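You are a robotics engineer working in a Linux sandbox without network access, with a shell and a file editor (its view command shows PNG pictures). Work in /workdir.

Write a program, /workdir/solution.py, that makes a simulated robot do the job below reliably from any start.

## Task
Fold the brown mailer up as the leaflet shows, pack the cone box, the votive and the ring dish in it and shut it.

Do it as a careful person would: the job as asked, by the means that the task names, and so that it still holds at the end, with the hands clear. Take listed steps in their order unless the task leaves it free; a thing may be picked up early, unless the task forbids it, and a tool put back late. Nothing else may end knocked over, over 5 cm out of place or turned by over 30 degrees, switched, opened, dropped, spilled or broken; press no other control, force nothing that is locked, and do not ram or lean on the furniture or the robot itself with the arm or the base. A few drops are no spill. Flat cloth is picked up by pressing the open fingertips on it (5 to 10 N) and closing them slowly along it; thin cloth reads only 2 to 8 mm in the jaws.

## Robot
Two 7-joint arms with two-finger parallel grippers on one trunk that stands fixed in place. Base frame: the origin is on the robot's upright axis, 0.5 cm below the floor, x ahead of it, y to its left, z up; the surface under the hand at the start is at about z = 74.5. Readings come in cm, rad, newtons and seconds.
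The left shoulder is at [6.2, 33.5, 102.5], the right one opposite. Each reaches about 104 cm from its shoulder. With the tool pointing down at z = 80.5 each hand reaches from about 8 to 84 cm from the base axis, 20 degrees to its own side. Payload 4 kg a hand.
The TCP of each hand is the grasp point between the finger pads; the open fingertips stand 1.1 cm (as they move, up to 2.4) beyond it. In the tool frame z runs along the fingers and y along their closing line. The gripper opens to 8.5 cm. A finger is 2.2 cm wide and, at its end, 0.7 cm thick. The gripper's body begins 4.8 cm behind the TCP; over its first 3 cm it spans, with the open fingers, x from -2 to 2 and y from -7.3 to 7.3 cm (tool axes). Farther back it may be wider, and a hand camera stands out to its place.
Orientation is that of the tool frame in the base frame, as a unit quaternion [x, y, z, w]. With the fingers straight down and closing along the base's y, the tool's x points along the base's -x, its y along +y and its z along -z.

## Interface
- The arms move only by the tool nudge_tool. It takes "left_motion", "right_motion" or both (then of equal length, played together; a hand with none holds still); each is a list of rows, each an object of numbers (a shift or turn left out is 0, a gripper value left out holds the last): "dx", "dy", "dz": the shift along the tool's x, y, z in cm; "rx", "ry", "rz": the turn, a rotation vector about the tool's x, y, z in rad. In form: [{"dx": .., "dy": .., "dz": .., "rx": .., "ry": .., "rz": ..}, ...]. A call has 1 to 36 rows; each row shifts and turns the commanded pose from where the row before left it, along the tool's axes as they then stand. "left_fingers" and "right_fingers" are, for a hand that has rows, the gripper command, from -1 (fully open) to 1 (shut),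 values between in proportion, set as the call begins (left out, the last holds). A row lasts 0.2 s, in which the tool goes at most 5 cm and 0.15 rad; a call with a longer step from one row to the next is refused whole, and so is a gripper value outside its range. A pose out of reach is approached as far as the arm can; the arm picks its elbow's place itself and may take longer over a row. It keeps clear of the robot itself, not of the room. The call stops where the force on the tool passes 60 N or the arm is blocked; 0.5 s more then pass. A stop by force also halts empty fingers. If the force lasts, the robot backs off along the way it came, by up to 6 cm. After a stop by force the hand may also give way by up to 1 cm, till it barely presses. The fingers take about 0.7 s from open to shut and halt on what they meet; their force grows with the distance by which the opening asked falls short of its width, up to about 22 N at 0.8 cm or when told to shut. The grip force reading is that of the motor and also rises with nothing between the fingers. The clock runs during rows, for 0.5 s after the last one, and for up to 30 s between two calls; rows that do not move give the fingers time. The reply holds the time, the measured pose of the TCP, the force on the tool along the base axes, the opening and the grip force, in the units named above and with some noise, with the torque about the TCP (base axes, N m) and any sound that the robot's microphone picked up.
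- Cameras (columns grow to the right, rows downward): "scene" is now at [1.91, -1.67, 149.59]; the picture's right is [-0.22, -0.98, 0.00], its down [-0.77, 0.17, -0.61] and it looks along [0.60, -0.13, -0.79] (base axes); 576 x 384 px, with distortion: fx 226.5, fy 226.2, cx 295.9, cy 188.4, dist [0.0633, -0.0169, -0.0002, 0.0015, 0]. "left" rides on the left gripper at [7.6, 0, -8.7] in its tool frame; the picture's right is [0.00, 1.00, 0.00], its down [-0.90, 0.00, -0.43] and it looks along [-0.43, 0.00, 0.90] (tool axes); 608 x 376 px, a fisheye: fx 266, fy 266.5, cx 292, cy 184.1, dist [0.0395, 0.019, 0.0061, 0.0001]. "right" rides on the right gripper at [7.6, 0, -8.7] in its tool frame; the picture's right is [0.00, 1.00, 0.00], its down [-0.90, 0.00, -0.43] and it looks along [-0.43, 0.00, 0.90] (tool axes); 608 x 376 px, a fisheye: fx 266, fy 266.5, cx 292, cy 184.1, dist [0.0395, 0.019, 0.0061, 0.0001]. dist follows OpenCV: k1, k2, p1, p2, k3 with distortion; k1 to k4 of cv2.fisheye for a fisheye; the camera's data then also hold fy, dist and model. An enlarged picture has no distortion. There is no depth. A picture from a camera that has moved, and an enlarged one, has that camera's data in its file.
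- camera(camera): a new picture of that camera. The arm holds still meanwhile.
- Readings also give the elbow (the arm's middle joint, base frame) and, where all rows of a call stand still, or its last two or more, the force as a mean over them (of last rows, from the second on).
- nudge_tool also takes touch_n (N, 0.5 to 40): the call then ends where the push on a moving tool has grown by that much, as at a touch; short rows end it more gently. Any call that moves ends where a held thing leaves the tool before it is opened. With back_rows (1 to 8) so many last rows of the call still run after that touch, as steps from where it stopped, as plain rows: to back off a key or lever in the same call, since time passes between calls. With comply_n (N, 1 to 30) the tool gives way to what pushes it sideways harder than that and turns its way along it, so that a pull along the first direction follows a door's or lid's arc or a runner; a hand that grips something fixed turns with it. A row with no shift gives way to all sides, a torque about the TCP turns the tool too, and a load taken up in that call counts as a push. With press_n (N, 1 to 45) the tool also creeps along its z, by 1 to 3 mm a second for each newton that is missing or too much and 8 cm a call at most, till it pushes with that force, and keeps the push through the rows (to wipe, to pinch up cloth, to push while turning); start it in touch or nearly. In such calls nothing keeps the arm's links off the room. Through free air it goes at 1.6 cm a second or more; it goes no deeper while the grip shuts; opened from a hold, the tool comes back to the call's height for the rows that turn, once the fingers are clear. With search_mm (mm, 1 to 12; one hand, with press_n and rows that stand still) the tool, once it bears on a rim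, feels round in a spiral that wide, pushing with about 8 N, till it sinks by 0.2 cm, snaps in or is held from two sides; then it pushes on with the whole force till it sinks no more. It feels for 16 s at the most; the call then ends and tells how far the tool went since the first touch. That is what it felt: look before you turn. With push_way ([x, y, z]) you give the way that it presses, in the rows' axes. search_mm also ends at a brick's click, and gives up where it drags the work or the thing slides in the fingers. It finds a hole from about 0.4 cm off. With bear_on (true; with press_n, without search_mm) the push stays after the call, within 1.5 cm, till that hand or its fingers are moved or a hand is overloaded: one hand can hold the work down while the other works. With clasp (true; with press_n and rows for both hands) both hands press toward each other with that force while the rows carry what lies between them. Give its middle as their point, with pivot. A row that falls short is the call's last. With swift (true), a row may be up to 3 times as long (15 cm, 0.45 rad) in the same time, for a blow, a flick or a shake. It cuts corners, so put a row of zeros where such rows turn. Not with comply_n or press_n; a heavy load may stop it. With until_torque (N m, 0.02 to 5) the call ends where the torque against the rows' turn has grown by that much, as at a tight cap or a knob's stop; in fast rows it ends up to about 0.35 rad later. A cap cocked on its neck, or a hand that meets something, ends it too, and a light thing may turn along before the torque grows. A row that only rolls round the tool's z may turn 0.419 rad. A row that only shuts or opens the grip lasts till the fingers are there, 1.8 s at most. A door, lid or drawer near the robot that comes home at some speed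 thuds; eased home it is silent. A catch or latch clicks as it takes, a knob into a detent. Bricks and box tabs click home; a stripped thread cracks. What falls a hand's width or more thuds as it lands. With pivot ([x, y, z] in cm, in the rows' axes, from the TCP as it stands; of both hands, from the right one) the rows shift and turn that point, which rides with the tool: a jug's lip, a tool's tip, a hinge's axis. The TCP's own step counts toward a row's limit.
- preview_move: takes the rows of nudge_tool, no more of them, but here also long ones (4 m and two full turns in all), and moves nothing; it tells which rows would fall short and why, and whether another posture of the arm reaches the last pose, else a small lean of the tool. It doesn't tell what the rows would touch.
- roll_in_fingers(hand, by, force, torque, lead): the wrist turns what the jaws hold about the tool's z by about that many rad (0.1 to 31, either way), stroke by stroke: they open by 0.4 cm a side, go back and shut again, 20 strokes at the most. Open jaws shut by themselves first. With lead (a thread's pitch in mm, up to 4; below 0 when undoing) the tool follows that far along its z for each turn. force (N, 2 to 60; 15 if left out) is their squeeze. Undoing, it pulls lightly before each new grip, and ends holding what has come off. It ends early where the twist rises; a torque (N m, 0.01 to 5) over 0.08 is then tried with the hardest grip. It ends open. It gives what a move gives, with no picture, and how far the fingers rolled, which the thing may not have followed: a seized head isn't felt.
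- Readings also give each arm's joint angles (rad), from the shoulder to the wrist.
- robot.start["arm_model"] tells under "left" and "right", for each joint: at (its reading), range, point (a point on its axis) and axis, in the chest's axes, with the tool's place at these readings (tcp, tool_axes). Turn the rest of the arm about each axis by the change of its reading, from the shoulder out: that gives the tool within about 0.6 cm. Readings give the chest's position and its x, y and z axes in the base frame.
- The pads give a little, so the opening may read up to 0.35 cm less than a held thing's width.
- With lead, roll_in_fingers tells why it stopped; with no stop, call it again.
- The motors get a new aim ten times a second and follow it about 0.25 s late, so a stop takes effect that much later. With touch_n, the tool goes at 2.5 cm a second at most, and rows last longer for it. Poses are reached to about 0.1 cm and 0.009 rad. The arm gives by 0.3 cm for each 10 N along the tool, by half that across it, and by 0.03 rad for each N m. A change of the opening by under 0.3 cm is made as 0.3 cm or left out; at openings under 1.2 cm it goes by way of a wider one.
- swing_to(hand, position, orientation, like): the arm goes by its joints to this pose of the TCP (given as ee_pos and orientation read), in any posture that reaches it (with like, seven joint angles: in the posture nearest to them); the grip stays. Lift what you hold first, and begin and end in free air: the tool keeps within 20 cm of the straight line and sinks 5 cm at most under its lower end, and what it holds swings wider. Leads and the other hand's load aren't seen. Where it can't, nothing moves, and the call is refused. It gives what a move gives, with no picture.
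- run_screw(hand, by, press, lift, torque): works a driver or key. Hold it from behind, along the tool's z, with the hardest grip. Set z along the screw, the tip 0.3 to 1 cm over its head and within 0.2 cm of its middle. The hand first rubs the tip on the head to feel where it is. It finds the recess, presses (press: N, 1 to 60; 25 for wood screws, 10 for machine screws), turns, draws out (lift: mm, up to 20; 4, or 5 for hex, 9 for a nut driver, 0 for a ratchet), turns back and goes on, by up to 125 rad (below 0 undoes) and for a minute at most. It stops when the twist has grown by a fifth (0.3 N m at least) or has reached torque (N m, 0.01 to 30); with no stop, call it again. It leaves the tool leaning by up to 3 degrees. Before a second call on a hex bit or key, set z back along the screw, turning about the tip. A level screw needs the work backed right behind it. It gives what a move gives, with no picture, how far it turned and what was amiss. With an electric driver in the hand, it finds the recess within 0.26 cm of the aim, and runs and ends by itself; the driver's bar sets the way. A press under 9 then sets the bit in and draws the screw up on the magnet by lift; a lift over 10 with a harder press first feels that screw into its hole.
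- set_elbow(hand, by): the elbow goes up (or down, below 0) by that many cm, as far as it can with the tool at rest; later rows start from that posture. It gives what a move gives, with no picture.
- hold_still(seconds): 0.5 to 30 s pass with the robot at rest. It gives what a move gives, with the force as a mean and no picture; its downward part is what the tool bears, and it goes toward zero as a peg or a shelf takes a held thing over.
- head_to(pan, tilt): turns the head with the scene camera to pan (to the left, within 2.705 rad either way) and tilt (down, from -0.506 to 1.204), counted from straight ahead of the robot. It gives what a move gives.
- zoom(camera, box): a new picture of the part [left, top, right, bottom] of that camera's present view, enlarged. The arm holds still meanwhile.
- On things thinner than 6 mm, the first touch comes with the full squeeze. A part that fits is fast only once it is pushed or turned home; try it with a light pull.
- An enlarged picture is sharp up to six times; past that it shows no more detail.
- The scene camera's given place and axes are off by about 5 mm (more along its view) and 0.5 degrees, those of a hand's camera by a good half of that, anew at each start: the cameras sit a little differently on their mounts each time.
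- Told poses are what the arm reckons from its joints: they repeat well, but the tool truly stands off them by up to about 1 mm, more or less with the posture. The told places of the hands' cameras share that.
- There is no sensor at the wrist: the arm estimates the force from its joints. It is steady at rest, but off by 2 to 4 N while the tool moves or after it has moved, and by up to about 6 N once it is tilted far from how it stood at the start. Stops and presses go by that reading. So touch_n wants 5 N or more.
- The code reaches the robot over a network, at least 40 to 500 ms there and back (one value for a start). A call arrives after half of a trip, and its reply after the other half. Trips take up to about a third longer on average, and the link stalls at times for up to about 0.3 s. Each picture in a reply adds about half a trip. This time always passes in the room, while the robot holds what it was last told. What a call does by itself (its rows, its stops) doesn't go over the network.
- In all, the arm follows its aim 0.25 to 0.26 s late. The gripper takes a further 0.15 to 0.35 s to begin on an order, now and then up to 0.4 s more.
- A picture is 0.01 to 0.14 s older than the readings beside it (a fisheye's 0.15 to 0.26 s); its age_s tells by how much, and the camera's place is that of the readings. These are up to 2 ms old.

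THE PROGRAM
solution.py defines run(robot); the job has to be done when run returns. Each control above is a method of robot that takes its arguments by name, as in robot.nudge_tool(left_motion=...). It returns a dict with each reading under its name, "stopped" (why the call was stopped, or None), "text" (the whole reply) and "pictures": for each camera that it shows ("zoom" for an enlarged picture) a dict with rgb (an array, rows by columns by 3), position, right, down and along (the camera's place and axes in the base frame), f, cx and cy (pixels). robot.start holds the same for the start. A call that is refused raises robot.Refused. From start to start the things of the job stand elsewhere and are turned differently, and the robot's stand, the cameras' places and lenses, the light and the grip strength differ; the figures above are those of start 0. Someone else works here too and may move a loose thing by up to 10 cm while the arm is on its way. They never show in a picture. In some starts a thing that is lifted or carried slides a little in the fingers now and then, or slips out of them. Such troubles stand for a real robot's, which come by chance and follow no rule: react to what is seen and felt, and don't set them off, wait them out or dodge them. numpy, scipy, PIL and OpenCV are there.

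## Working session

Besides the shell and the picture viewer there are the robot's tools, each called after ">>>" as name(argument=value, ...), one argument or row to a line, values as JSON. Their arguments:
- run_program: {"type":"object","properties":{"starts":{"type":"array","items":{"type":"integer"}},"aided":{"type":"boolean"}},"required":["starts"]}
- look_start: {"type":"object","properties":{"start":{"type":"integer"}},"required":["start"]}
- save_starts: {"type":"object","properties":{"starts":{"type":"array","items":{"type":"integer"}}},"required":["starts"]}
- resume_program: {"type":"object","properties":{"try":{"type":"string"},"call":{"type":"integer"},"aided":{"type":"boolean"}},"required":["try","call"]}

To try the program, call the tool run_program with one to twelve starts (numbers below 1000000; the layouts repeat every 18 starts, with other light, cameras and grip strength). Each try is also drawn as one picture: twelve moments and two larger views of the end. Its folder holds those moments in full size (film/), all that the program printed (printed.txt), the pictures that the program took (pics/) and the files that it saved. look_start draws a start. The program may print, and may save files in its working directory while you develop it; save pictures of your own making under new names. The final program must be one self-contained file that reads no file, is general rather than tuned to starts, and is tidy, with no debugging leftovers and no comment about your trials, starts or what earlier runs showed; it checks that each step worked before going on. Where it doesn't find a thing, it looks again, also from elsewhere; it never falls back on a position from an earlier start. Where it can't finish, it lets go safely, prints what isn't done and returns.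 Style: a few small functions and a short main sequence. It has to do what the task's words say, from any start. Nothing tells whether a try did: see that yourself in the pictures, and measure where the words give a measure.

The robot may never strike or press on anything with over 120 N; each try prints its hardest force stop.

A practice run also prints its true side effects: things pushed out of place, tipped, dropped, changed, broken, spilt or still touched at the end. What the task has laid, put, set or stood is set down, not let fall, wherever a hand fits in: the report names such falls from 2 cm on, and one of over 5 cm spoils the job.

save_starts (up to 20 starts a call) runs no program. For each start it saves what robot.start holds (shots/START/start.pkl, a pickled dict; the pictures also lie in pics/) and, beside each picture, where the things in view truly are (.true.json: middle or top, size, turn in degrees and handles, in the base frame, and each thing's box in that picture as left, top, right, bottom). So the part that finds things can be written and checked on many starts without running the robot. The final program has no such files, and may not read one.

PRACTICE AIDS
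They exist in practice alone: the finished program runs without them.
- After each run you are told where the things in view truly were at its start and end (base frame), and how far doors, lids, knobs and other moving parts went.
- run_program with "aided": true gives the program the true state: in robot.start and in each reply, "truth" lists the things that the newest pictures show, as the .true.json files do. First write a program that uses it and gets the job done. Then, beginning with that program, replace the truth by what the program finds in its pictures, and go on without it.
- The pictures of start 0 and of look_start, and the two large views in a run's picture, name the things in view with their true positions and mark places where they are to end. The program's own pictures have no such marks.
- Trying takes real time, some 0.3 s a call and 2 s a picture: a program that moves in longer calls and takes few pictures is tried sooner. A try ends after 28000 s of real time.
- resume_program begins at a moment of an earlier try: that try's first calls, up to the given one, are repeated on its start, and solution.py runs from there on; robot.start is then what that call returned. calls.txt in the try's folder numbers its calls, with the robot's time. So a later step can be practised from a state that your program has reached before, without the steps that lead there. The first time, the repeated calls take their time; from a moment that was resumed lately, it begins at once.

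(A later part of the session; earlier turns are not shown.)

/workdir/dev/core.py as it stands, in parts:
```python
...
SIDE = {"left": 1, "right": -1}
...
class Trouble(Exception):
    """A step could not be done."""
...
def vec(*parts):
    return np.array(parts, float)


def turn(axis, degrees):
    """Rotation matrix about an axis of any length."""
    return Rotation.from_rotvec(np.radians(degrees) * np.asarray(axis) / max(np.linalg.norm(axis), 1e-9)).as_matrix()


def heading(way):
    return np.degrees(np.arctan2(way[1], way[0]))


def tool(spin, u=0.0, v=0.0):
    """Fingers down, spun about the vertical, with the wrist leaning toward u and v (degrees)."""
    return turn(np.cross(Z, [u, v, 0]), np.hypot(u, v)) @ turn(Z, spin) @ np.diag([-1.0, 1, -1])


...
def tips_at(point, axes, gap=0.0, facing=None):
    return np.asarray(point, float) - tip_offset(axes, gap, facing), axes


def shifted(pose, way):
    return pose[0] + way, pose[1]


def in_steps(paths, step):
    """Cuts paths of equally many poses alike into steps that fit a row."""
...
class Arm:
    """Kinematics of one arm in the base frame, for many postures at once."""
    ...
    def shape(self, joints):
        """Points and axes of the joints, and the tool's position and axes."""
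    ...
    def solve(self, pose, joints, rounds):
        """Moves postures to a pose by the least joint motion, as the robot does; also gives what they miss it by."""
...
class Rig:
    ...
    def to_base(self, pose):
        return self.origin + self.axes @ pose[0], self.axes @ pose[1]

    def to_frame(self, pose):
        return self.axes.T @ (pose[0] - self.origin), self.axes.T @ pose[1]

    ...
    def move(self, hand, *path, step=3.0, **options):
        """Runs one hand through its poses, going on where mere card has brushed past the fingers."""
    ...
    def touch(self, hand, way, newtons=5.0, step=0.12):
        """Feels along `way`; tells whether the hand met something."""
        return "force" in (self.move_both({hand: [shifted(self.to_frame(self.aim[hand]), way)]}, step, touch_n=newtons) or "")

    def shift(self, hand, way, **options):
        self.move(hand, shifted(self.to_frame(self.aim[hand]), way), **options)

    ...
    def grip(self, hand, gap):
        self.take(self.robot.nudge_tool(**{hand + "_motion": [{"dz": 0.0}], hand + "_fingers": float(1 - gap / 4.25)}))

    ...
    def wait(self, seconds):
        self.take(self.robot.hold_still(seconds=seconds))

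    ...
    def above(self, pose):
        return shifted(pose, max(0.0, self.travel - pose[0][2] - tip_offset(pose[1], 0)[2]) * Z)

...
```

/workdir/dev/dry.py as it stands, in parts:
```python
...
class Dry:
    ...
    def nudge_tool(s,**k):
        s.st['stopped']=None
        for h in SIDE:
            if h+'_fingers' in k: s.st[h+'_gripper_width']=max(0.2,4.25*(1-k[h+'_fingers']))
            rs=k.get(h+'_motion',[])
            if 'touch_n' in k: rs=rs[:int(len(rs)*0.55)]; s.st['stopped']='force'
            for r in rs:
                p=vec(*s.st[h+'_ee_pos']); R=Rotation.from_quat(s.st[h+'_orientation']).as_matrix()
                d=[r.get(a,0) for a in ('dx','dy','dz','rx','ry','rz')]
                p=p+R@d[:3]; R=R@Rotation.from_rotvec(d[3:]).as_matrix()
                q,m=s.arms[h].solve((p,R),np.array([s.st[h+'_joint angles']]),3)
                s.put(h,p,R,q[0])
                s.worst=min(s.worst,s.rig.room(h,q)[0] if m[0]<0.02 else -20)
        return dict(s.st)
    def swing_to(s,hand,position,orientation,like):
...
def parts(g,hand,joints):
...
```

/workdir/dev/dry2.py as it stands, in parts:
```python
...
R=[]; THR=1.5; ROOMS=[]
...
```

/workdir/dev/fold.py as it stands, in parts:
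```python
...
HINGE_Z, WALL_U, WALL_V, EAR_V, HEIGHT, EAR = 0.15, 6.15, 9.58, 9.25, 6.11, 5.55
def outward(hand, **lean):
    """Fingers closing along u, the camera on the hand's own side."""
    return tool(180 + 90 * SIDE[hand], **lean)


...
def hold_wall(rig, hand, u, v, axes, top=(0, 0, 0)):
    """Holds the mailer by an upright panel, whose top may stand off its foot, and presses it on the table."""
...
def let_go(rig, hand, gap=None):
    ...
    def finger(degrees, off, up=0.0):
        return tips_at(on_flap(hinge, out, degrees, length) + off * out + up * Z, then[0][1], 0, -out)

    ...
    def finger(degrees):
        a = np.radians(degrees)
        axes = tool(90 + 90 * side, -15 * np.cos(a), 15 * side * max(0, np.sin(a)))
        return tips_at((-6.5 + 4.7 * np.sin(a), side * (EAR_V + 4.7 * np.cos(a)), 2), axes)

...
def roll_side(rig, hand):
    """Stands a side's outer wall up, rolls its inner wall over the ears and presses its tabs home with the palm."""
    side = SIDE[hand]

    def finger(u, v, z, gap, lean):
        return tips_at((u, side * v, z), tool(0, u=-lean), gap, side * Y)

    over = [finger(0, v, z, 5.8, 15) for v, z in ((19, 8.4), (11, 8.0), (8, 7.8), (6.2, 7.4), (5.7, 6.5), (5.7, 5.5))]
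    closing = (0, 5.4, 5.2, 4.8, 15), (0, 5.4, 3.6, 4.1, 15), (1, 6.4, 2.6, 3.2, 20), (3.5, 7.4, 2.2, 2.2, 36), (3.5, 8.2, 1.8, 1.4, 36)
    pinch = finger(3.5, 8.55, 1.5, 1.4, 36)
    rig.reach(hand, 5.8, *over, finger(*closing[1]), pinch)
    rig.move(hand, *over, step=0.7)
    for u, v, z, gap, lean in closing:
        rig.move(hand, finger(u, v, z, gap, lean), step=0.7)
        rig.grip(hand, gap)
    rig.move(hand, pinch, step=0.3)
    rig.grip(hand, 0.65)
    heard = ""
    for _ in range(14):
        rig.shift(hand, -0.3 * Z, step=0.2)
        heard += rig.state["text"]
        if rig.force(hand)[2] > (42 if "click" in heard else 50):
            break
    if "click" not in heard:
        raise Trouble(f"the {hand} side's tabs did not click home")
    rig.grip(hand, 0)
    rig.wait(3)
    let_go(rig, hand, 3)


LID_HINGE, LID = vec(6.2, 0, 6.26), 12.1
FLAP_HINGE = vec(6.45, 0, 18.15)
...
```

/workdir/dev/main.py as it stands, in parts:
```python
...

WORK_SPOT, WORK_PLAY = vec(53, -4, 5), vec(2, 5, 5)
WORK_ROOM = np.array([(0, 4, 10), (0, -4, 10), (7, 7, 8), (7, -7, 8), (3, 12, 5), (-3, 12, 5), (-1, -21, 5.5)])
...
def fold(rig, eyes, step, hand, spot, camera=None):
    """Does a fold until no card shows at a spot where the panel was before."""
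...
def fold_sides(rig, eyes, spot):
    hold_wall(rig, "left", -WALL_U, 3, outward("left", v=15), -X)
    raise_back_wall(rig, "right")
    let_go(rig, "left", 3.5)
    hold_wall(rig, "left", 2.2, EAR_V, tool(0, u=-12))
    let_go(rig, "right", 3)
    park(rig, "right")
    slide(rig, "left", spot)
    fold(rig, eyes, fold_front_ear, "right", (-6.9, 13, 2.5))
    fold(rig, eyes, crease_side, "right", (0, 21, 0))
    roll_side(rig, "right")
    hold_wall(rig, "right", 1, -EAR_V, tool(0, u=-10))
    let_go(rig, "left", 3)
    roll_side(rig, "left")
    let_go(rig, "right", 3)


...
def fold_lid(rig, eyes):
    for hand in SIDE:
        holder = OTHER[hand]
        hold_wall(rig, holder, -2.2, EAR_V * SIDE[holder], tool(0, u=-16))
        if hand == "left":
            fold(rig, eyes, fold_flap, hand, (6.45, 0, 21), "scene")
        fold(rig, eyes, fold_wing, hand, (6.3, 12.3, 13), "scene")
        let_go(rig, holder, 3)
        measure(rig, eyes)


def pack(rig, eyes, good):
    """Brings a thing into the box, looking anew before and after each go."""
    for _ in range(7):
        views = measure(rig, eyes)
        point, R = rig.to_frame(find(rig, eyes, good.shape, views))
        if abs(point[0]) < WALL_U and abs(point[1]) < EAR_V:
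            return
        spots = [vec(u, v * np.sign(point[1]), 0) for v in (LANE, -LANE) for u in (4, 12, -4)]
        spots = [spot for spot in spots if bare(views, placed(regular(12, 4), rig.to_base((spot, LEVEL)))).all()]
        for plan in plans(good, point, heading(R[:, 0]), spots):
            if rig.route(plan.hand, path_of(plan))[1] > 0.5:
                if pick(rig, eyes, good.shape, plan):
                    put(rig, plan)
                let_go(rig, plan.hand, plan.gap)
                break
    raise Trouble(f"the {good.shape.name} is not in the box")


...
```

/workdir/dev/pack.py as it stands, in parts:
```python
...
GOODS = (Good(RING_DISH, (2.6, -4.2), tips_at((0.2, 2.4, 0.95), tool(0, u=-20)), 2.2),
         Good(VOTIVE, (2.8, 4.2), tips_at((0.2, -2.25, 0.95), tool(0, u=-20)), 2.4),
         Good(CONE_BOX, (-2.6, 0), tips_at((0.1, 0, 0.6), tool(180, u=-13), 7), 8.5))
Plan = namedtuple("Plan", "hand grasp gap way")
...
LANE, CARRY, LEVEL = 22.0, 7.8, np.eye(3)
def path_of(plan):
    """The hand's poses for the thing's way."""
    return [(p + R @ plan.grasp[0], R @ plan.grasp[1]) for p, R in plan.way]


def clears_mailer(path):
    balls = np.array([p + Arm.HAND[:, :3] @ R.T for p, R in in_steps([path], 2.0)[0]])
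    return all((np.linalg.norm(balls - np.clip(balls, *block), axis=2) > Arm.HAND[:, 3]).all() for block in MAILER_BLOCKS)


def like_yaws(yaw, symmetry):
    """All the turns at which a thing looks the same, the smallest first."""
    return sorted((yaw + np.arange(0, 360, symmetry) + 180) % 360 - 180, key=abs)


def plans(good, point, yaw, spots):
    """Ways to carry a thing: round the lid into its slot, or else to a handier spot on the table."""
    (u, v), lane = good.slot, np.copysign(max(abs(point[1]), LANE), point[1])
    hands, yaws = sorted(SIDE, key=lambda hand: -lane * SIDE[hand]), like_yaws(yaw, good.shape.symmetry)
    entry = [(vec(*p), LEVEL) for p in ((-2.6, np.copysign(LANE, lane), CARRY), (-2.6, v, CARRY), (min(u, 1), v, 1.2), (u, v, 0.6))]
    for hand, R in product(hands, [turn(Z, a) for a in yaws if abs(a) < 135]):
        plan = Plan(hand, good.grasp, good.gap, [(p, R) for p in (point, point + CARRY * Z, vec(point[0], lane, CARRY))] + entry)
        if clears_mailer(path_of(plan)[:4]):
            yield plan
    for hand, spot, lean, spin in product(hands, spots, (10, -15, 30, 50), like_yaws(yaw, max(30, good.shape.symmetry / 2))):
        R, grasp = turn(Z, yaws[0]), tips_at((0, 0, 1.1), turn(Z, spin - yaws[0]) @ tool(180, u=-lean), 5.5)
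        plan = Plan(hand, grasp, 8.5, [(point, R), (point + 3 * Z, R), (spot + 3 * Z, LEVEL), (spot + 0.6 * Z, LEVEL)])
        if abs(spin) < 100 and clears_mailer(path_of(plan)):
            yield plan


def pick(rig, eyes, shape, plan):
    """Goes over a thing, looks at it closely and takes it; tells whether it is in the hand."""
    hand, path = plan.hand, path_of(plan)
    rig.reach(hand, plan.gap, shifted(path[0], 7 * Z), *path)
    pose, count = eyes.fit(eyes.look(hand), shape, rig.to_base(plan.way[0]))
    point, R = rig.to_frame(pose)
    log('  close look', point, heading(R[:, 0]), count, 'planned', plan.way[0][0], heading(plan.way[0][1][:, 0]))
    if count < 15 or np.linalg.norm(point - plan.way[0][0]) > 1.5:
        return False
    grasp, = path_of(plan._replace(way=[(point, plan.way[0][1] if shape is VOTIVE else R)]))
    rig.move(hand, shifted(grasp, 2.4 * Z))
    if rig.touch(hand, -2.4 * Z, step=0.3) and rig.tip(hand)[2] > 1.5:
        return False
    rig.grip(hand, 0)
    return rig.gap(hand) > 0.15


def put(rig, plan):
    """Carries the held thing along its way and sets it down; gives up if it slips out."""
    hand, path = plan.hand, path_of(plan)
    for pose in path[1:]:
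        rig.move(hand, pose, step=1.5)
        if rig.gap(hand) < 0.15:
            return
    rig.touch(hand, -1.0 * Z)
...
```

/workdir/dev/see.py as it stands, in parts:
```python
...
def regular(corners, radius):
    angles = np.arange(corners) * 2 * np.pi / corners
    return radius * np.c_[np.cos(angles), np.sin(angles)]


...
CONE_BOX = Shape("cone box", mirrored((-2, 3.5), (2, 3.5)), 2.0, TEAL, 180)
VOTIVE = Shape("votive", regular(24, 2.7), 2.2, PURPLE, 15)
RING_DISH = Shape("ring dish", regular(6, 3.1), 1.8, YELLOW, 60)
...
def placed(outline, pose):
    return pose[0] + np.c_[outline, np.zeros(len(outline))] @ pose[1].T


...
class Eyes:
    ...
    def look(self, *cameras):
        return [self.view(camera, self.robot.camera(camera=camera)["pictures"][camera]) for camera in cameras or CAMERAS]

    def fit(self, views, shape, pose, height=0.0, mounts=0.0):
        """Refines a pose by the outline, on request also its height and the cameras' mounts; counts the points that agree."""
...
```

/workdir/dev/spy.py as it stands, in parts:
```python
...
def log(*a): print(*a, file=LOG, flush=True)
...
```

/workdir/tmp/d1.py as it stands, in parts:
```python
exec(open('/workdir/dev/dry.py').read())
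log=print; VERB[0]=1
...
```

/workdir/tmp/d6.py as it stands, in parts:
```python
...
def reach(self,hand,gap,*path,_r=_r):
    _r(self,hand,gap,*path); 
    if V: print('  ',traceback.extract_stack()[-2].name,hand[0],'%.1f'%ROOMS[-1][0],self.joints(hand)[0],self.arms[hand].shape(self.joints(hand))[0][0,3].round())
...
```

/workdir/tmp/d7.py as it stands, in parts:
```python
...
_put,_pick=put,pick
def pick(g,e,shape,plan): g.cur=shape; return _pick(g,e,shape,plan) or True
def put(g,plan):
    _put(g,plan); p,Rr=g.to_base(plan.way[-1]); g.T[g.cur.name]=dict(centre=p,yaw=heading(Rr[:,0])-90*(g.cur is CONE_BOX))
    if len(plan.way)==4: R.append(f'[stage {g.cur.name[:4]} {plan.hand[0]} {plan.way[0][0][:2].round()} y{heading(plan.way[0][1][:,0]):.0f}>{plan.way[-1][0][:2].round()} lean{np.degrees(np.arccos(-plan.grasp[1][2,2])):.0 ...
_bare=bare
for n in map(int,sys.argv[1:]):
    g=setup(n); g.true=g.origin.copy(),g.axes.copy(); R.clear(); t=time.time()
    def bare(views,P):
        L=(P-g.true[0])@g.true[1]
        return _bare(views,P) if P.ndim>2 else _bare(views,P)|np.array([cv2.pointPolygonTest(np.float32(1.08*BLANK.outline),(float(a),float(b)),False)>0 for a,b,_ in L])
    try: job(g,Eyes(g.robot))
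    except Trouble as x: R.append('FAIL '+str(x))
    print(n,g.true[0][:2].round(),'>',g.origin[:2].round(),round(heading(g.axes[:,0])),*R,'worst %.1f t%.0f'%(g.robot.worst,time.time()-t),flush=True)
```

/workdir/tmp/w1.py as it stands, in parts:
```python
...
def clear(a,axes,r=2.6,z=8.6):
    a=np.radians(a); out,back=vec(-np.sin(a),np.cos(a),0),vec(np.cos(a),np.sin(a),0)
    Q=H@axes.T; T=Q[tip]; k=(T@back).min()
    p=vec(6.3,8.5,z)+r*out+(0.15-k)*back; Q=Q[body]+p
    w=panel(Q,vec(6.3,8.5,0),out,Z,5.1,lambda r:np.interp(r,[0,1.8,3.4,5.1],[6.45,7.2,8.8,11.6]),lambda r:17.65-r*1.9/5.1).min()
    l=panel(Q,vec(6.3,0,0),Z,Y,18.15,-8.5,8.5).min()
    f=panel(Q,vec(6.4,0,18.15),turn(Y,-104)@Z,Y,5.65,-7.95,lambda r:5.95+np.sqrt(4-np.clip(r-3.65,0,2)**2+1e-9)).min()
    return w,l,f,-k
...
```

```bash
cd /workdir && python3 - <<'E'
p='/workdir/dev/dry.py'; s=open(p).read()
s=s.replace("                s.worst=min(s.worst,s.rig.room(h,q)[0] if m[0]<0.02 else -20)\n","""                w=s.rig.room(h,q)[0] if m[0]<0.02 else -20
                if w<s.worst:
                    import traceback
                    s.worst=w; s.why='/'.join([f.name for f in traceback.extract_stack()][-6:-3])+'.'+h[0]+' '+str(min(parts(s.rig,h,q).items(),key=lambda kv:np.ravel(kv[1])[0]))
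""")
open(p,'w').write(s)
p='/workdir/tmp/d7.py'; s=open(p).read()
s=s.replace("'worst %.1f t%.0f'%(g.robot.worst,time.time()-t)","'worst %.1f %s'%(g.robot.worst,g.robot.why) if g.robot.worst<0 else ''")
s=s.replace("_bare=bare\n","""_bare=bare; _plans=plans; LAST=[]
def plans(*a): LAST[:]=a; return _plans(*a)
def cause(self,hand,path):
    route, room = self.route(hand, path); arm=self.arms[hand]; q=route[-1:]; W=[(v if not isinstance(v,tuple) else v[0],'S'+k,v) for j in route for k,v in parts(self,hand,j[None]).items()]
    for i,pose in enumerate(in_steps([[self.to_base(p) for p in [self.above(path[0]), *path, self.above(path[-1])]]],4.0)[0]):
        q,m=arm.solve(pose,q,2); W+=[(v if not isinstance(v,tuple) else v[0],k+str(i),v) for k,v in parts(self,hand,q).items()]+([(-99+i,'miss'+str(i),0)] if m[0]>0.05 else [])
    w=min(W,key=lambda w:w[0]); return f"{room:.0f}{w[1]}"+(f"b{w[2][1]:.0f}" if isinstance(w[2],tuple) else '')
""")
s=s.replace("R.append('FAIL '+str(x))","""
        P=list(_plans(*LAST)); R.append(f'FAIL {x} {LAST[1][:2].round()} y{LAST[2]:.0f} spots {len(LAST[3])} plans {len(P)}: '+' '.join(f"{p.hand[0]}{len(p.way)}:{cause(g,p.hand,path_of(p))}" for p in P[:10]))""")
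open(p,'w').write(s)
E
export OMP_NUM_THREADS=1; python3 tmp/d7.py 1 2 4 6 7 8 > tmp/o0 2>&1 & python3 tmp/d7.py 10 12 14 17 > tmp/o1 2>&1; wait; cat tmp/o0 tmp/o1
```

```text
1 [47. -9.] > [47. -9.] 5 roll_side.r 0.6 (mast, (0.6, 3.0)); pick.r 1.0 (play, 1.0); FAIL the votive is not in the box [15. -1.] y-142 spots 0 plans 10: r7:-1mast32b3 r7:-1mast35b3 r7:-1play47 r7:-1mast39b3 r7:-59play35 l7:-43miss0 l7:-20miss0 l7:-20miss0 l7:-20miss0 l7:-42miss0 worst -1.7 let_go/rise/shift.r ('mast', (-1.7, 3.0))
2 [53. -6.] > [53. -6.] 5 FAIL the cone box is not in the box [ -1. -40.] y-148 spots 2 plans 2: r7:0Swallb7 l7:-38miss0 worst -1.0 let_go/rise/shift.r ('mast', (-1.0, 3.0))
4 [53. -9.] > [53. -9.] 5 FAIL the votive is not in the box [18.  5.] y-169 spots 0 plans 8: l7:-6play41 l7:-7play43 l7:-51miss0 l7:-20miss0 r7:-20miss0 r7:-49miss0 r7:-20miss0 r7:-20miss0 
6 [ 50. -13.] > [ 50. -13.] 5 worst -20.0 fold_lid/fold/fold_flap.l ('play', 12.3)
7 [53. -4.] > [53. -4.] 5 [stage voti l [19. 11.] y7>[-4. 22.] lean30] FAIL the cone box is not in the box [ -3. -43.] y92 spots 1 plans 4: r7:-1Swallb12 r7:-6Swallb7 l7:-39miss0 l7:-50miss0 worst -1.6 let_go/rise/shift.r ('mast', (-1.6, 3.0))
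8 [ 49. -12.] > [ 49. -12.] 0 front_wall.l 0.6 (bar, (0.6, 13.0)); roll_side.r 0.8 (mast, (0.8, 3.0)); worst -1.7 let_go/rise/shift.r ('mast', (-1.7, 3.0))
10 [56. 12.] > [56. 12.] 15 FAIL the ring dish is not in the box [33. -7.] y77 spots 2 plans 52: r7:-20miss0 l7:-20miss0 r4:-20miss0 r4:-20miss0 r4:-20miss0 r4:-20miss0 r4:-20miss0 r4:-20miss0 r4:-20miss0 r4:-20miss0 
12 [53. -2.] > [53. -2.] 5 FAIL the cone box is not in the box [ 27. -19.] y-141 spots 4 plans 36: r7:-20miss0 l7:-20miss0 r4:-20miss0 r4:-29miss0 r4:-20miss0 r4:0Swallb7 r4:-6Swallb7 r4:-20miss0 r4:-20miss0 r4:-20miss0 
14 [53. -4.] > [53. -4.] 5 pick.r 1.0 (play, 1.0); FAIL the cone box is not in the box [ -8. -40.] y38 spots 1 plans 2: r7:-0Swallb7 l7:-20miss0 worst -1.5 let_go/rise/shift.r ('mast', (-1.5, 3.0))
17 [53. -4.] > [53. -4.] 5 pick.r 1.0 (mast, (1, 3.0)); FAIL the votive is not in the box [19.  7.] y165 spots 0 plans 8: l7:-3mast29b2 l7:-2play42 l7:-7miss1 l7:-53miss0 r7:-20miss0 r7:-20miss0 r7:-20miss0 r7:-20miss0 worst -1.6 let_go/rise/shift.r ('mast', (-1.6, 3.0))
```

```bash
cd /workdir && python3 - <<'E'
p='/workdir/dev/pack.py'; s=open(p).read()
a=s.index("def like_yaws(")
s=s[:a]+'''def plans(good, point, yaw, spots):
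    """Ways to carry a thing round the lid: into its slot, or else first to a handier spot on the table."""
    goals = [(good.grasp, good.gap, -2.6, good.slot)]
    goals += [(tips_at((0, 0, 1.1), turn(Z, spin) @ tool(180, u=-lean), 5.5), 8.5, spot[0], spot)
              for lean in (10, -15, 30, 50) for spin in (0, 90, -90) for spot in spots]
    yaws = sorted((yaw + np.arange(0, 360, good.shape.symmetry) + 180) % 360 - 180, key=abs)
    hands = sorted(SIDE, key=lambda hand: -point[1] * SIDE[hand])
    for (grasp, gap, gate, (u, v)), side, hand, a in product(goals, hands, hands, yaws):
        lane = SIDE[side] * LANE
        way = [(p, turn(Z, a)) for p in (point, point + CARRY * Z, vec(point[0], lane, CARRY))]
        way += [(vec(*p), LEVEL) for p in ((gate, lane, CARRY), (gate, v, CARRY), ((gate + 2 * u) / 3, v, 1.2), (u, v, 0.6))]
        plan = Plan(hand, grasp, gap, way)
        if abs(a) < 135 and clears_mailer(path_of(plan)[:4 if grasp is good.grasp else 7]):
            yield plan


def pick(rig, eyes, shape, plan):
    """Goes over a thing, looks at it closely and takes it unless it has moved off."""
    hand, path = plan.hand, path_of(plan)
    rig.reach(hand, plan.gap, *path[3:0:-1], *path)
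    rig.move(hand, path[2], path[1])
    pose, count = eyes.fit(eyes.look(hand), shape, rig.to_base(plan.way[0]))
    point, R = rig.to_frame(pose)
    log('  close look', point, heading(R[:, 0]), count, 'planned', plan.way[0][0], heading(plan.way[0][1][:, 0]))
    if count > 15 and np.linalg.norm(point - plan.way[0][0]) < 1.5:
        grasp, = path_of(plan._replace(way=[(point, plan.way[0][1] if shape is VOTIVE else R)]))
        rig.move(hand, shifted(grasp, 2.4 * Z))
        rig.touch(hand, -2.4 * Z, step=0.3)
    rig.grip(hand, 0)


def put(rig, plan):
    """Carries what the hand holds along its way and sets it down; an empty hand stops beside the box."""
    hand, path = plan.hand, path_of(plan)
    for part in (path[1:4], path[4:5], path[5:]):
        rig.move(hand, *part, step=1.5)
        if rig.gap(hand) < 0.15:
            return
    rig.touch(hand, -1.0 * Z)
    rig.grip(hand, min(8.5, rig.gap(hand) + 1.2))
    rig.shift(hand, -3 * path[-1][1][:, 2], step=1)
    rig.move(hand, path[4])
'''
open(p,'w').write(s)
p='/workdir/dev/see.py'; s=open(p).read()
s=s.replace("PURPLE, 15)","PURPLE, 30)")
open(p,'w').write(s)
p='/workdir/dev/main.py'; s=open(p).read()
a=s.index("        spots = [vec(u, v *"); b=s.index('    raise Trouble(f"the {good.shape.name} is not')
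s=s[:a]+'''        spots = [spot for spot in SPOTS if bare(views, placed(regular(12, 4) + spot, (rig.origin, rig.axes))).all()]
        for plan in plans(good, point, heading(R[:, 0]), spots):
            if rig.route(plan.hand, path_of(plan)[3:0:-1] + path_of(plan))[1] > 0.3:
                pick(rig, eyes, good.shape, plan)
                put(rig, plan)
                break
'''+s[b:]
s=s.replace("WORK_SPOT, WORK_PLAY =","SPOTS = (-3, -17), (-3, 17), (10, -22), (10, 22), (-13, 0)\nWORK_SPOT, WORK_PLAY =")
open(p,'w').write(s)
p='/workdir/dev/fold.py'; s=open(p).read()
s=s.replace('''    rig.wait(3)
    let_go(rig, hand, 3)
''','''    rig.wait(3)
    rig.move(hand, rig.pose(hand))
    rig.grip(hand, 3)
    rig.move(hand, away)
''').replace("pinch = finger(3.5, 8.55, 1.5, 1.4, 36)","pinch, away = finger(3.5, 8.55, 1.5, 1.4, 36), finger(0, 7.7, 8, 3, 15)").replace("finger(*closing[1]), pinch)","finger(*closing[1]), pinch, away)")
open(p,'w').write(s)
p='/workdir/tmp/d7.py'; s=open(p).read()
s=s.replace("if len(plan.way)==4:","if not any(plan.grasp is x.grasp for x in GOODS):").replace("{len(p.way)}:{cause(g,p.hand,path_of(p))}","{p.way[-1][0][0]:.0f}:{cause(g,p.hand,path_of(p)[3:0:-1]+path_of(p))}")
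s=s.replace("for a,b,_ in L])","for a,b,_ in L])|np.any([(np.linalg.norm((P-T0[x.shape.name]['centre'])[:,:2],axis=1)<4.6)&(g.T[x.shape.name] is not T0[x.shape.name]) for x in GOODS],0)").replace("R.clear(); t=","T0=dict(g.T); R.clear(); t=")
open(p,'w').write(s)
E
dev/d18
```

```text
0 [53 -8] > [53 -8] 5 worst -0.7 reach/rise/shift.r ('mast', (-0.7, 3.0))
1 [47 -9] > [47 -9] 5 FAIL the votive is not in the box [15 -1] y-142 spots 0 plans 8: r3:-1mast48b3 r3:-1mast58b3 r3:-1mast66b3 l3:-42miss0 l3:-42miss0 l3:-42miss0 r3:-53miss18 l3:-5mast60b3 worst -20.0 job/fold_sides/roll_side.l ('other', (-0.3, 15.0, 14.0))
2 [53 -6] > [53 -6] 5 [stage cone r [-1 -40] y32>[-3 -17] lean10] worst -1.3 reach/rise/shift.r ('mast', (-1.3, 3.0))
3 [53 -4] > [53 -4] 5 pick.r 0.4 (mast, (0.4, 3.0)); [stage voti l [22 20] y7>[-3 17] lean10] worst -2.2 reach/rise/shift.r ('mast', (-2.2, 3.0))
4 [53 -9] > [53 -9] 5 worst -0.8 reach/rise/shift.r ('mast', (-0.8, 3.0))
5 [53 -4] > [53 -4] 5 worst -2.0 reach/rise/shift.r ('mast', (-2.0, 3.0))
6 [50 -13] > [50 -13] 5 worst -20.0 fold_lid/fold/fold_flap.l ('play', 12.3)
7 [53 -4] > [53 -4] 5 [stage ring r [9 -39] y3>[-3 -17] lean10] [stage voti r [19 11] y22>[-3 -17] lean10] [stage cone r [-3 -43] y-88>[-3 -17] lean30] 
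8 [49 -12] > [49 -12] 0 front_wall.l 0.6 (bar, (0.6, 13.0)); worst -2.1 reach/rise/shift.r ('mast', (-2.1, 3.0))
9 [53 -6] > [53 -6] 5 [stage voti r [15 13] y0>[10 -22] lean10] worst -1.5 reach/rise/shift.r ('mast', (-1.5, 3.0))
10 [56 12] > [56 12] 15 [stage ring l [33 -7] y-43>[-3 17] lean30] wing.r -20.0 (miss, 0.06); shut_lid.r -20.0 (play, -28.7); worst -29.3 job/shut_lid/shift.r ('play', -29.3)
11 [53 -4] > [53 -4] 5 pick.r 0.5 (mast, (0.5, 3.0)); worst -2.2 reach/rise/shift.r ('mast', (-2.2, 3.0))
12 [53 -2] > [53 -2] 5 
13 [53 -4] > [53 -4] 5 [stage ring r [17 -21] y22>[-3 -17] lean10] 
14 [53 -4] > [53 -4] 5 pick.r 0.7 (mast, (0.7, 3.0)); [stage cone l [-8 -40] y38>[-3 17] lean30] worst -2.2 reach/rise/shift.r ('mast', (-2.2, 3.0))
15 [53 -4] > [53 -4] 5 FAIL the ring dish is not in the box [16 -34] y-158 spots 1 plans 100: r3:-2wall20b7 l3:-20miss1 r3:-20miss12 l3:-32miss28 r-3:-4other45b11 r-3:-4other47b11 r-3:-4other59b11 r-3:-4other65b11 l-3:-20miss0 l-3:-20miss0 
16 [53 -16] > [53 -16] 5 front_wall.l 0.4 (Sother, (0.4, 7, 1.0)); 
17 [53 -4] > [53 -4] 5 pick.r 0.4 (mast, (0.4, 3.0)); [stage voti l [19 7] y-15>[-13 0] lean10] worst -2.2 reach/rise/shift.r ('mast', (-2.2, 3.0))
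```

```bash
cd /workdir
cat > dev/pack.py <<'E'


# ---------------------------------------------------------------- packing

Good = namedtuple("Good", "shape slot rim leans gap")
GOODS = (Good(RING_DISH, (2.6, -4.2), 2.4, (35, 26, 44), 2.2), Good(VOTIVE, (2.8, 4.2), -2.25, (35, 26, 44), 2.4),
         Good(CONE_BOX, (-2.5, 0), 0, (13,), 8.5))
Plan = namedtuple("Plan", "hand pose grasp gap path")
MAILER_BLOCKS = ((-6.4, -9.8, 0), (6.5, 9.8, 6.5)), ((5.5, -13.6, 8), (7, 13.6, 24))
LANE, CARRY = 22.0, 8.5


def grasp_at(pose, grasp):
    return pose[0] + pose[1] @ grasp[0], pose[1] @ grasp[1]


def clears_mailer(path):
    balls = np.array([p + Arm.HAND[:, :3] @ R.T for p, R in in_steps([path], 2.0)[0]])
    return all((np.linalg.norm(balls - np.clip(balls, *block), axis=2) > Arm.HAND[:, 3]).all() for block in MAILER_BLOCKS)


def ways_in(good, lane, spots):
    """Grasps, openings and the way on from beside the box: into the thing's slot, or else to a handier spot on the table."""
    (u, v), gap, last = good.slot, good.gap, good.leans[0]
    v += good.rim
    steps = (-2.5, lane, CARRY, 13), (-2.5, v, CARRY, 13), ((2 * u - 2.5) / 3, v, 1.4, last), (u, v, 0.9, last)
    way = [tips_at((u, v, z + 1.1), tool(180, u=-lean), gap) for u, v, z, lean in steps]
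    for lean in good.leans:
        yield tips_at((0, good.rim, 1.1), tool(180, u=-lean), gap), gap, way
    for lean, spin, (u, v) in product((10, -15, 30, 50), (0, 90, -90), spots):
        grasp = tips_at((0, 0, 1.1), turn(Z, spin) @ tool(180, u=-lean), 5.5)
        yield grasp, 8.5, [shifted(grasp, point) for point in ((u, lane, CARRY), (u, v, CARRY), (u, v, 0.9))]


def plans(good, point, yaw, spots):
    """Ways to fetch a thing round the lid, the plainest first."""
    yaws = sorted((yaw + np.arange(0, 360, good.shape.symmetry) + 180) % 360 - 180, key=abs)
    hands = sorted(SIDE, key=lambda hand: -point[1] * SIDE[hand])
    for both_sides in zip(*[ways_in(good, SIDE[hand] * LANE, spots) for hand in hands]):
        for (grasp, gap, way), hand, a in product(both_sides, hands, yaws):
            pose = point, turn(Z, a)
            low = grasp_at(pose, grasp)
            path = [low, shifted(low, CARRY * Z), shifted(low, vec(0, way[0][0][1] - low[0][1], CARRY)), *way]
            if abs(a) < 135 and clears_mailer(path[:4 if len(way) > 3 else 6]):
                yield Plan(hand, pose, grasp, gap, path)


def pick(rig, eyes, shape, plan):
    """Goes over a thing, looks at it closely and takes it unless it has moved off."""
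    hand, path = plan.hand, plan.path
    rig.reach(hand, plan.gap, *path[3:0:-1], *path)
    rig.move(hand, path[2], path[1])
    pose, count = eyes.fit(eyes.look(hand), shape, rig.to_base(plan.pose))
    point, R = rig.to_frame(pose)
    log('  close look', point, heading(R[:, 0]), count, 'planned', plan.pose[0], heading(plan.pose[1][:, 0]))
    if count > 15 and np.linalg.norm(point - plan.pose[0]) < 1.5:
        grasp = grasp_at((point, plan.pose[1] if shape is VOTIVE else R), plan.grasp)
        rig.move(hand, shifted(grasp, 2.4 * Z))
        rig.touch(hand, -2.4 * Z, step=0.3)
    rig.grip(hand, 0)


def put(rig, plan):
    """Carries what the hand holds along its way and sets it down; an empty hand stops short."""
    hand, path = plan.hand, plan.path
    for part in (path[1:4], path[4:5], path[5:]):
        rig.move(hand, *part, step=1.5)
        if rig.gap(hand) < 0.15:
            return
    rig.touch(hand, -1.4 * Z)
    rig.grip(hand, min(8.5, rig.gap(hand) + 1.2))
    rig.shift(hand, -3 * path[-1][1][:, 2], step=1)
    rig.move(hand, path[4])
E
python3 - <<'E'
p='/workdir/dev/main.py'; s=open(p).read()
s=s.replace("path_of(plan)[3:0:-1] + path_of(plan)","plan.path[3:0:-1] + plan.path")
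s=s.replace('hold_wall(rig, holder, -2.2, EAR_V * SIDE[holder], tool(0, u=-16))','hold_wall(rig, holder, -WALL_U, 5.3 * SIDE[holder], outward(holder, v=14 * SIDE[holder]))')
s=s.replace('hold_wall(rig, "right", 1, -EAR_V, tool(0, u=-10))','hold_wall(rig, "right", -2.2, -EAR_V, tool(180, u=-14))')
open(p,'w').write(s)
p='/workdir/tmp/d7.py'; s=open(p).read()
a=s.index("def put(g,plan)"); b=s.index("_bare=bare")
s=s[:a]+'''def put(g,plan):
    _put(g,plan); P,Q=plan.path[-1]; Q=Q@plan.grasp[1].T; P=P-Q@plan.grasp[0]; p,Rr=g.to_base((P,Q)); g.T[g.cur.name]=dict(centre=p,yaw=heading(Rr[:,0])-90*(g.cur is CONE_BOX))
    R.append(f'[{g.cur.name[:4]} {plan.hand[0]} {plan.pose[0][:2].round()} y{heading(plan.pose[1][:,0]):.0f} l{np.degrees(np.arccos(-plan.grasp[1][2,2])):.0f}'+(f' STAGE {P[:2].round()}]' if len(plan.path)==6 else ']'))
'''+s[b:]
s=s.replace("{p.way[-1][0][0]:.0f}:{cause(g,p.hand,path_of(p)[3:0:-1]+path_of(p))}","{len(p.path)}:{cause(g,p.hand,p.path[3:0:-1]+p.path)}")
open(p,'w').write(s)
E
dev/d18
```

```text
0 [53 -8] > [53 -8] 5 [ring r [15 -28] y27 l35] [voti l [2 19] y-1 l35] [cone r [5 -29] y-35 l13] 
1 [47 -9] > [47 -9] 5 [ring r [-10 -40] y-113 l35] [voti r [15 -1] y68 l35] [cone r [12 -39] y-2 l13] flap.l -16.7 (play, -16.7); wing.l -20.0 (miss, 0.08); worst -20.0 job/fold_sides/roll_side.l ('other', (0.5, 15.0, 15.0))
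2 [53 -6] > [53 -6] 5 pick.r 0.5 (wall, (0.5, 7.0)); [ring r [14 -37] y28 l35] [voti l [16 14] y-71 l35] [cone r [-1 -40] y32 l10 STAGE [-3 -17]] [cone r [-3 -17] y0 l13] 
3 [53 -4] > [53 -4] 5 [ring r [18 -24] y10 l35] [voti l [22 20] y-23 l35] [cone r [10 -28] y-6 l13] 
4 [53 -9] > [53 -9] 5 [ring r [9 -35] y-16 l35] [voti l [18 5] y-79 l35] [cone r [-5 -39] y42 l13] 
5 [53 -4] > [53 -4] 5 [ring r [16 -33] y-27 l35] [voti l [21 6] y-70 l35] [cone r [-14 -33] y-62 l13] 
6 [50 -13] > [50 -13] 5 [ring r [7 -27] y11 l10 STAGE [-3 -17]] [ring l [-3 -17] y0 l44] [voti l [8 17] y-51 l35] [cone r [-2 -28] y4 l13] worst -20.0 fold_lid/fold/fold_flap.l ('play', 12.3)
7 [53 -4] > [53 -4] 5 [ring r [9 -39] y3 l35] [voti l [19 11] y52 l35] [cone r [-3 -43] y-88 l30 STAGE [-3 -17]] [cone r [-3 -17] y0 l13] 
8 [49 -12] > [49 -12] 0 front_wall.l 0.6 (bar, (0.6, 13.0)); [ring r [-4 -28] y-51 l35] [voti l [8 17] y-46 l35] [cone r [6 -23] y76 l13] 
9 [53 -6] > [53 -6] 5 [ring r [18 -27] y-19 l35] [voti l [15 13] y-90 l35] [cone r [-14 -25] y-34 l13] 
10 [56 12] > [56 12] 15 [ring l [33 -7] y17 l35] [voti l [11 36] y1 l35] [cone l [18 -11] y-44 l13] wing.r -20.0 (miss, 0.06); shut_lid.r -20.0 (play, -28.7); worst -29.3 job/shut_lid/shift.r ('play', -29.3)
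11 [53 -4] > [53 -4] 5 [ring r [22 -13] y-26 l26] [voti l [6 28] y4 l35] [cone r [10 -28] y-22 l13] 
12 [53 -2] > [53 -2] 5 [ring r [1 -30] y-9 l35] [voti l [20 29] y-3 l35] [cone r [27 -19] y39 l13] 
13 [53 -4] > [53 -4] 5 [ring r [17 -21] y22 l26] [voti l [22 21] y-3 l35] [cone r [8 -25] y-19 l13] 
14 [53 -4] > [53 -4] 5 [ring r [2 -44] y-52 l35] [voti l [22 2] y-66 l35] [cone l [-8 -40] y38 l30 STAGE [-3 17]] [cone l [-3 17] y0 l13] 
15 [53 -4] > [53 -4] 5 [ring r [16 -34] y-38 l35] [voti l [21 15] y-45 l35] pick.r 0.7 (wall, (0.7, 12.0)); [cone r [-2 -38] y-74 l13] 
16 [53 -16] > [53 -16] 5 front_wall.l 0.4 (Sother, (0.4, 7, 1.0)); [ring r [7 -28] y-14 l35] [voti l [-1 19] y-20 l35] [cone r [-20 -32] y-47 l13] 
17 [53 -4] > [53 -4] 5 [ring r [6 -40] y-32 l35] [voti l [19 7] y-75 l35] [cone r [-10 -37] y25 l13] 
```

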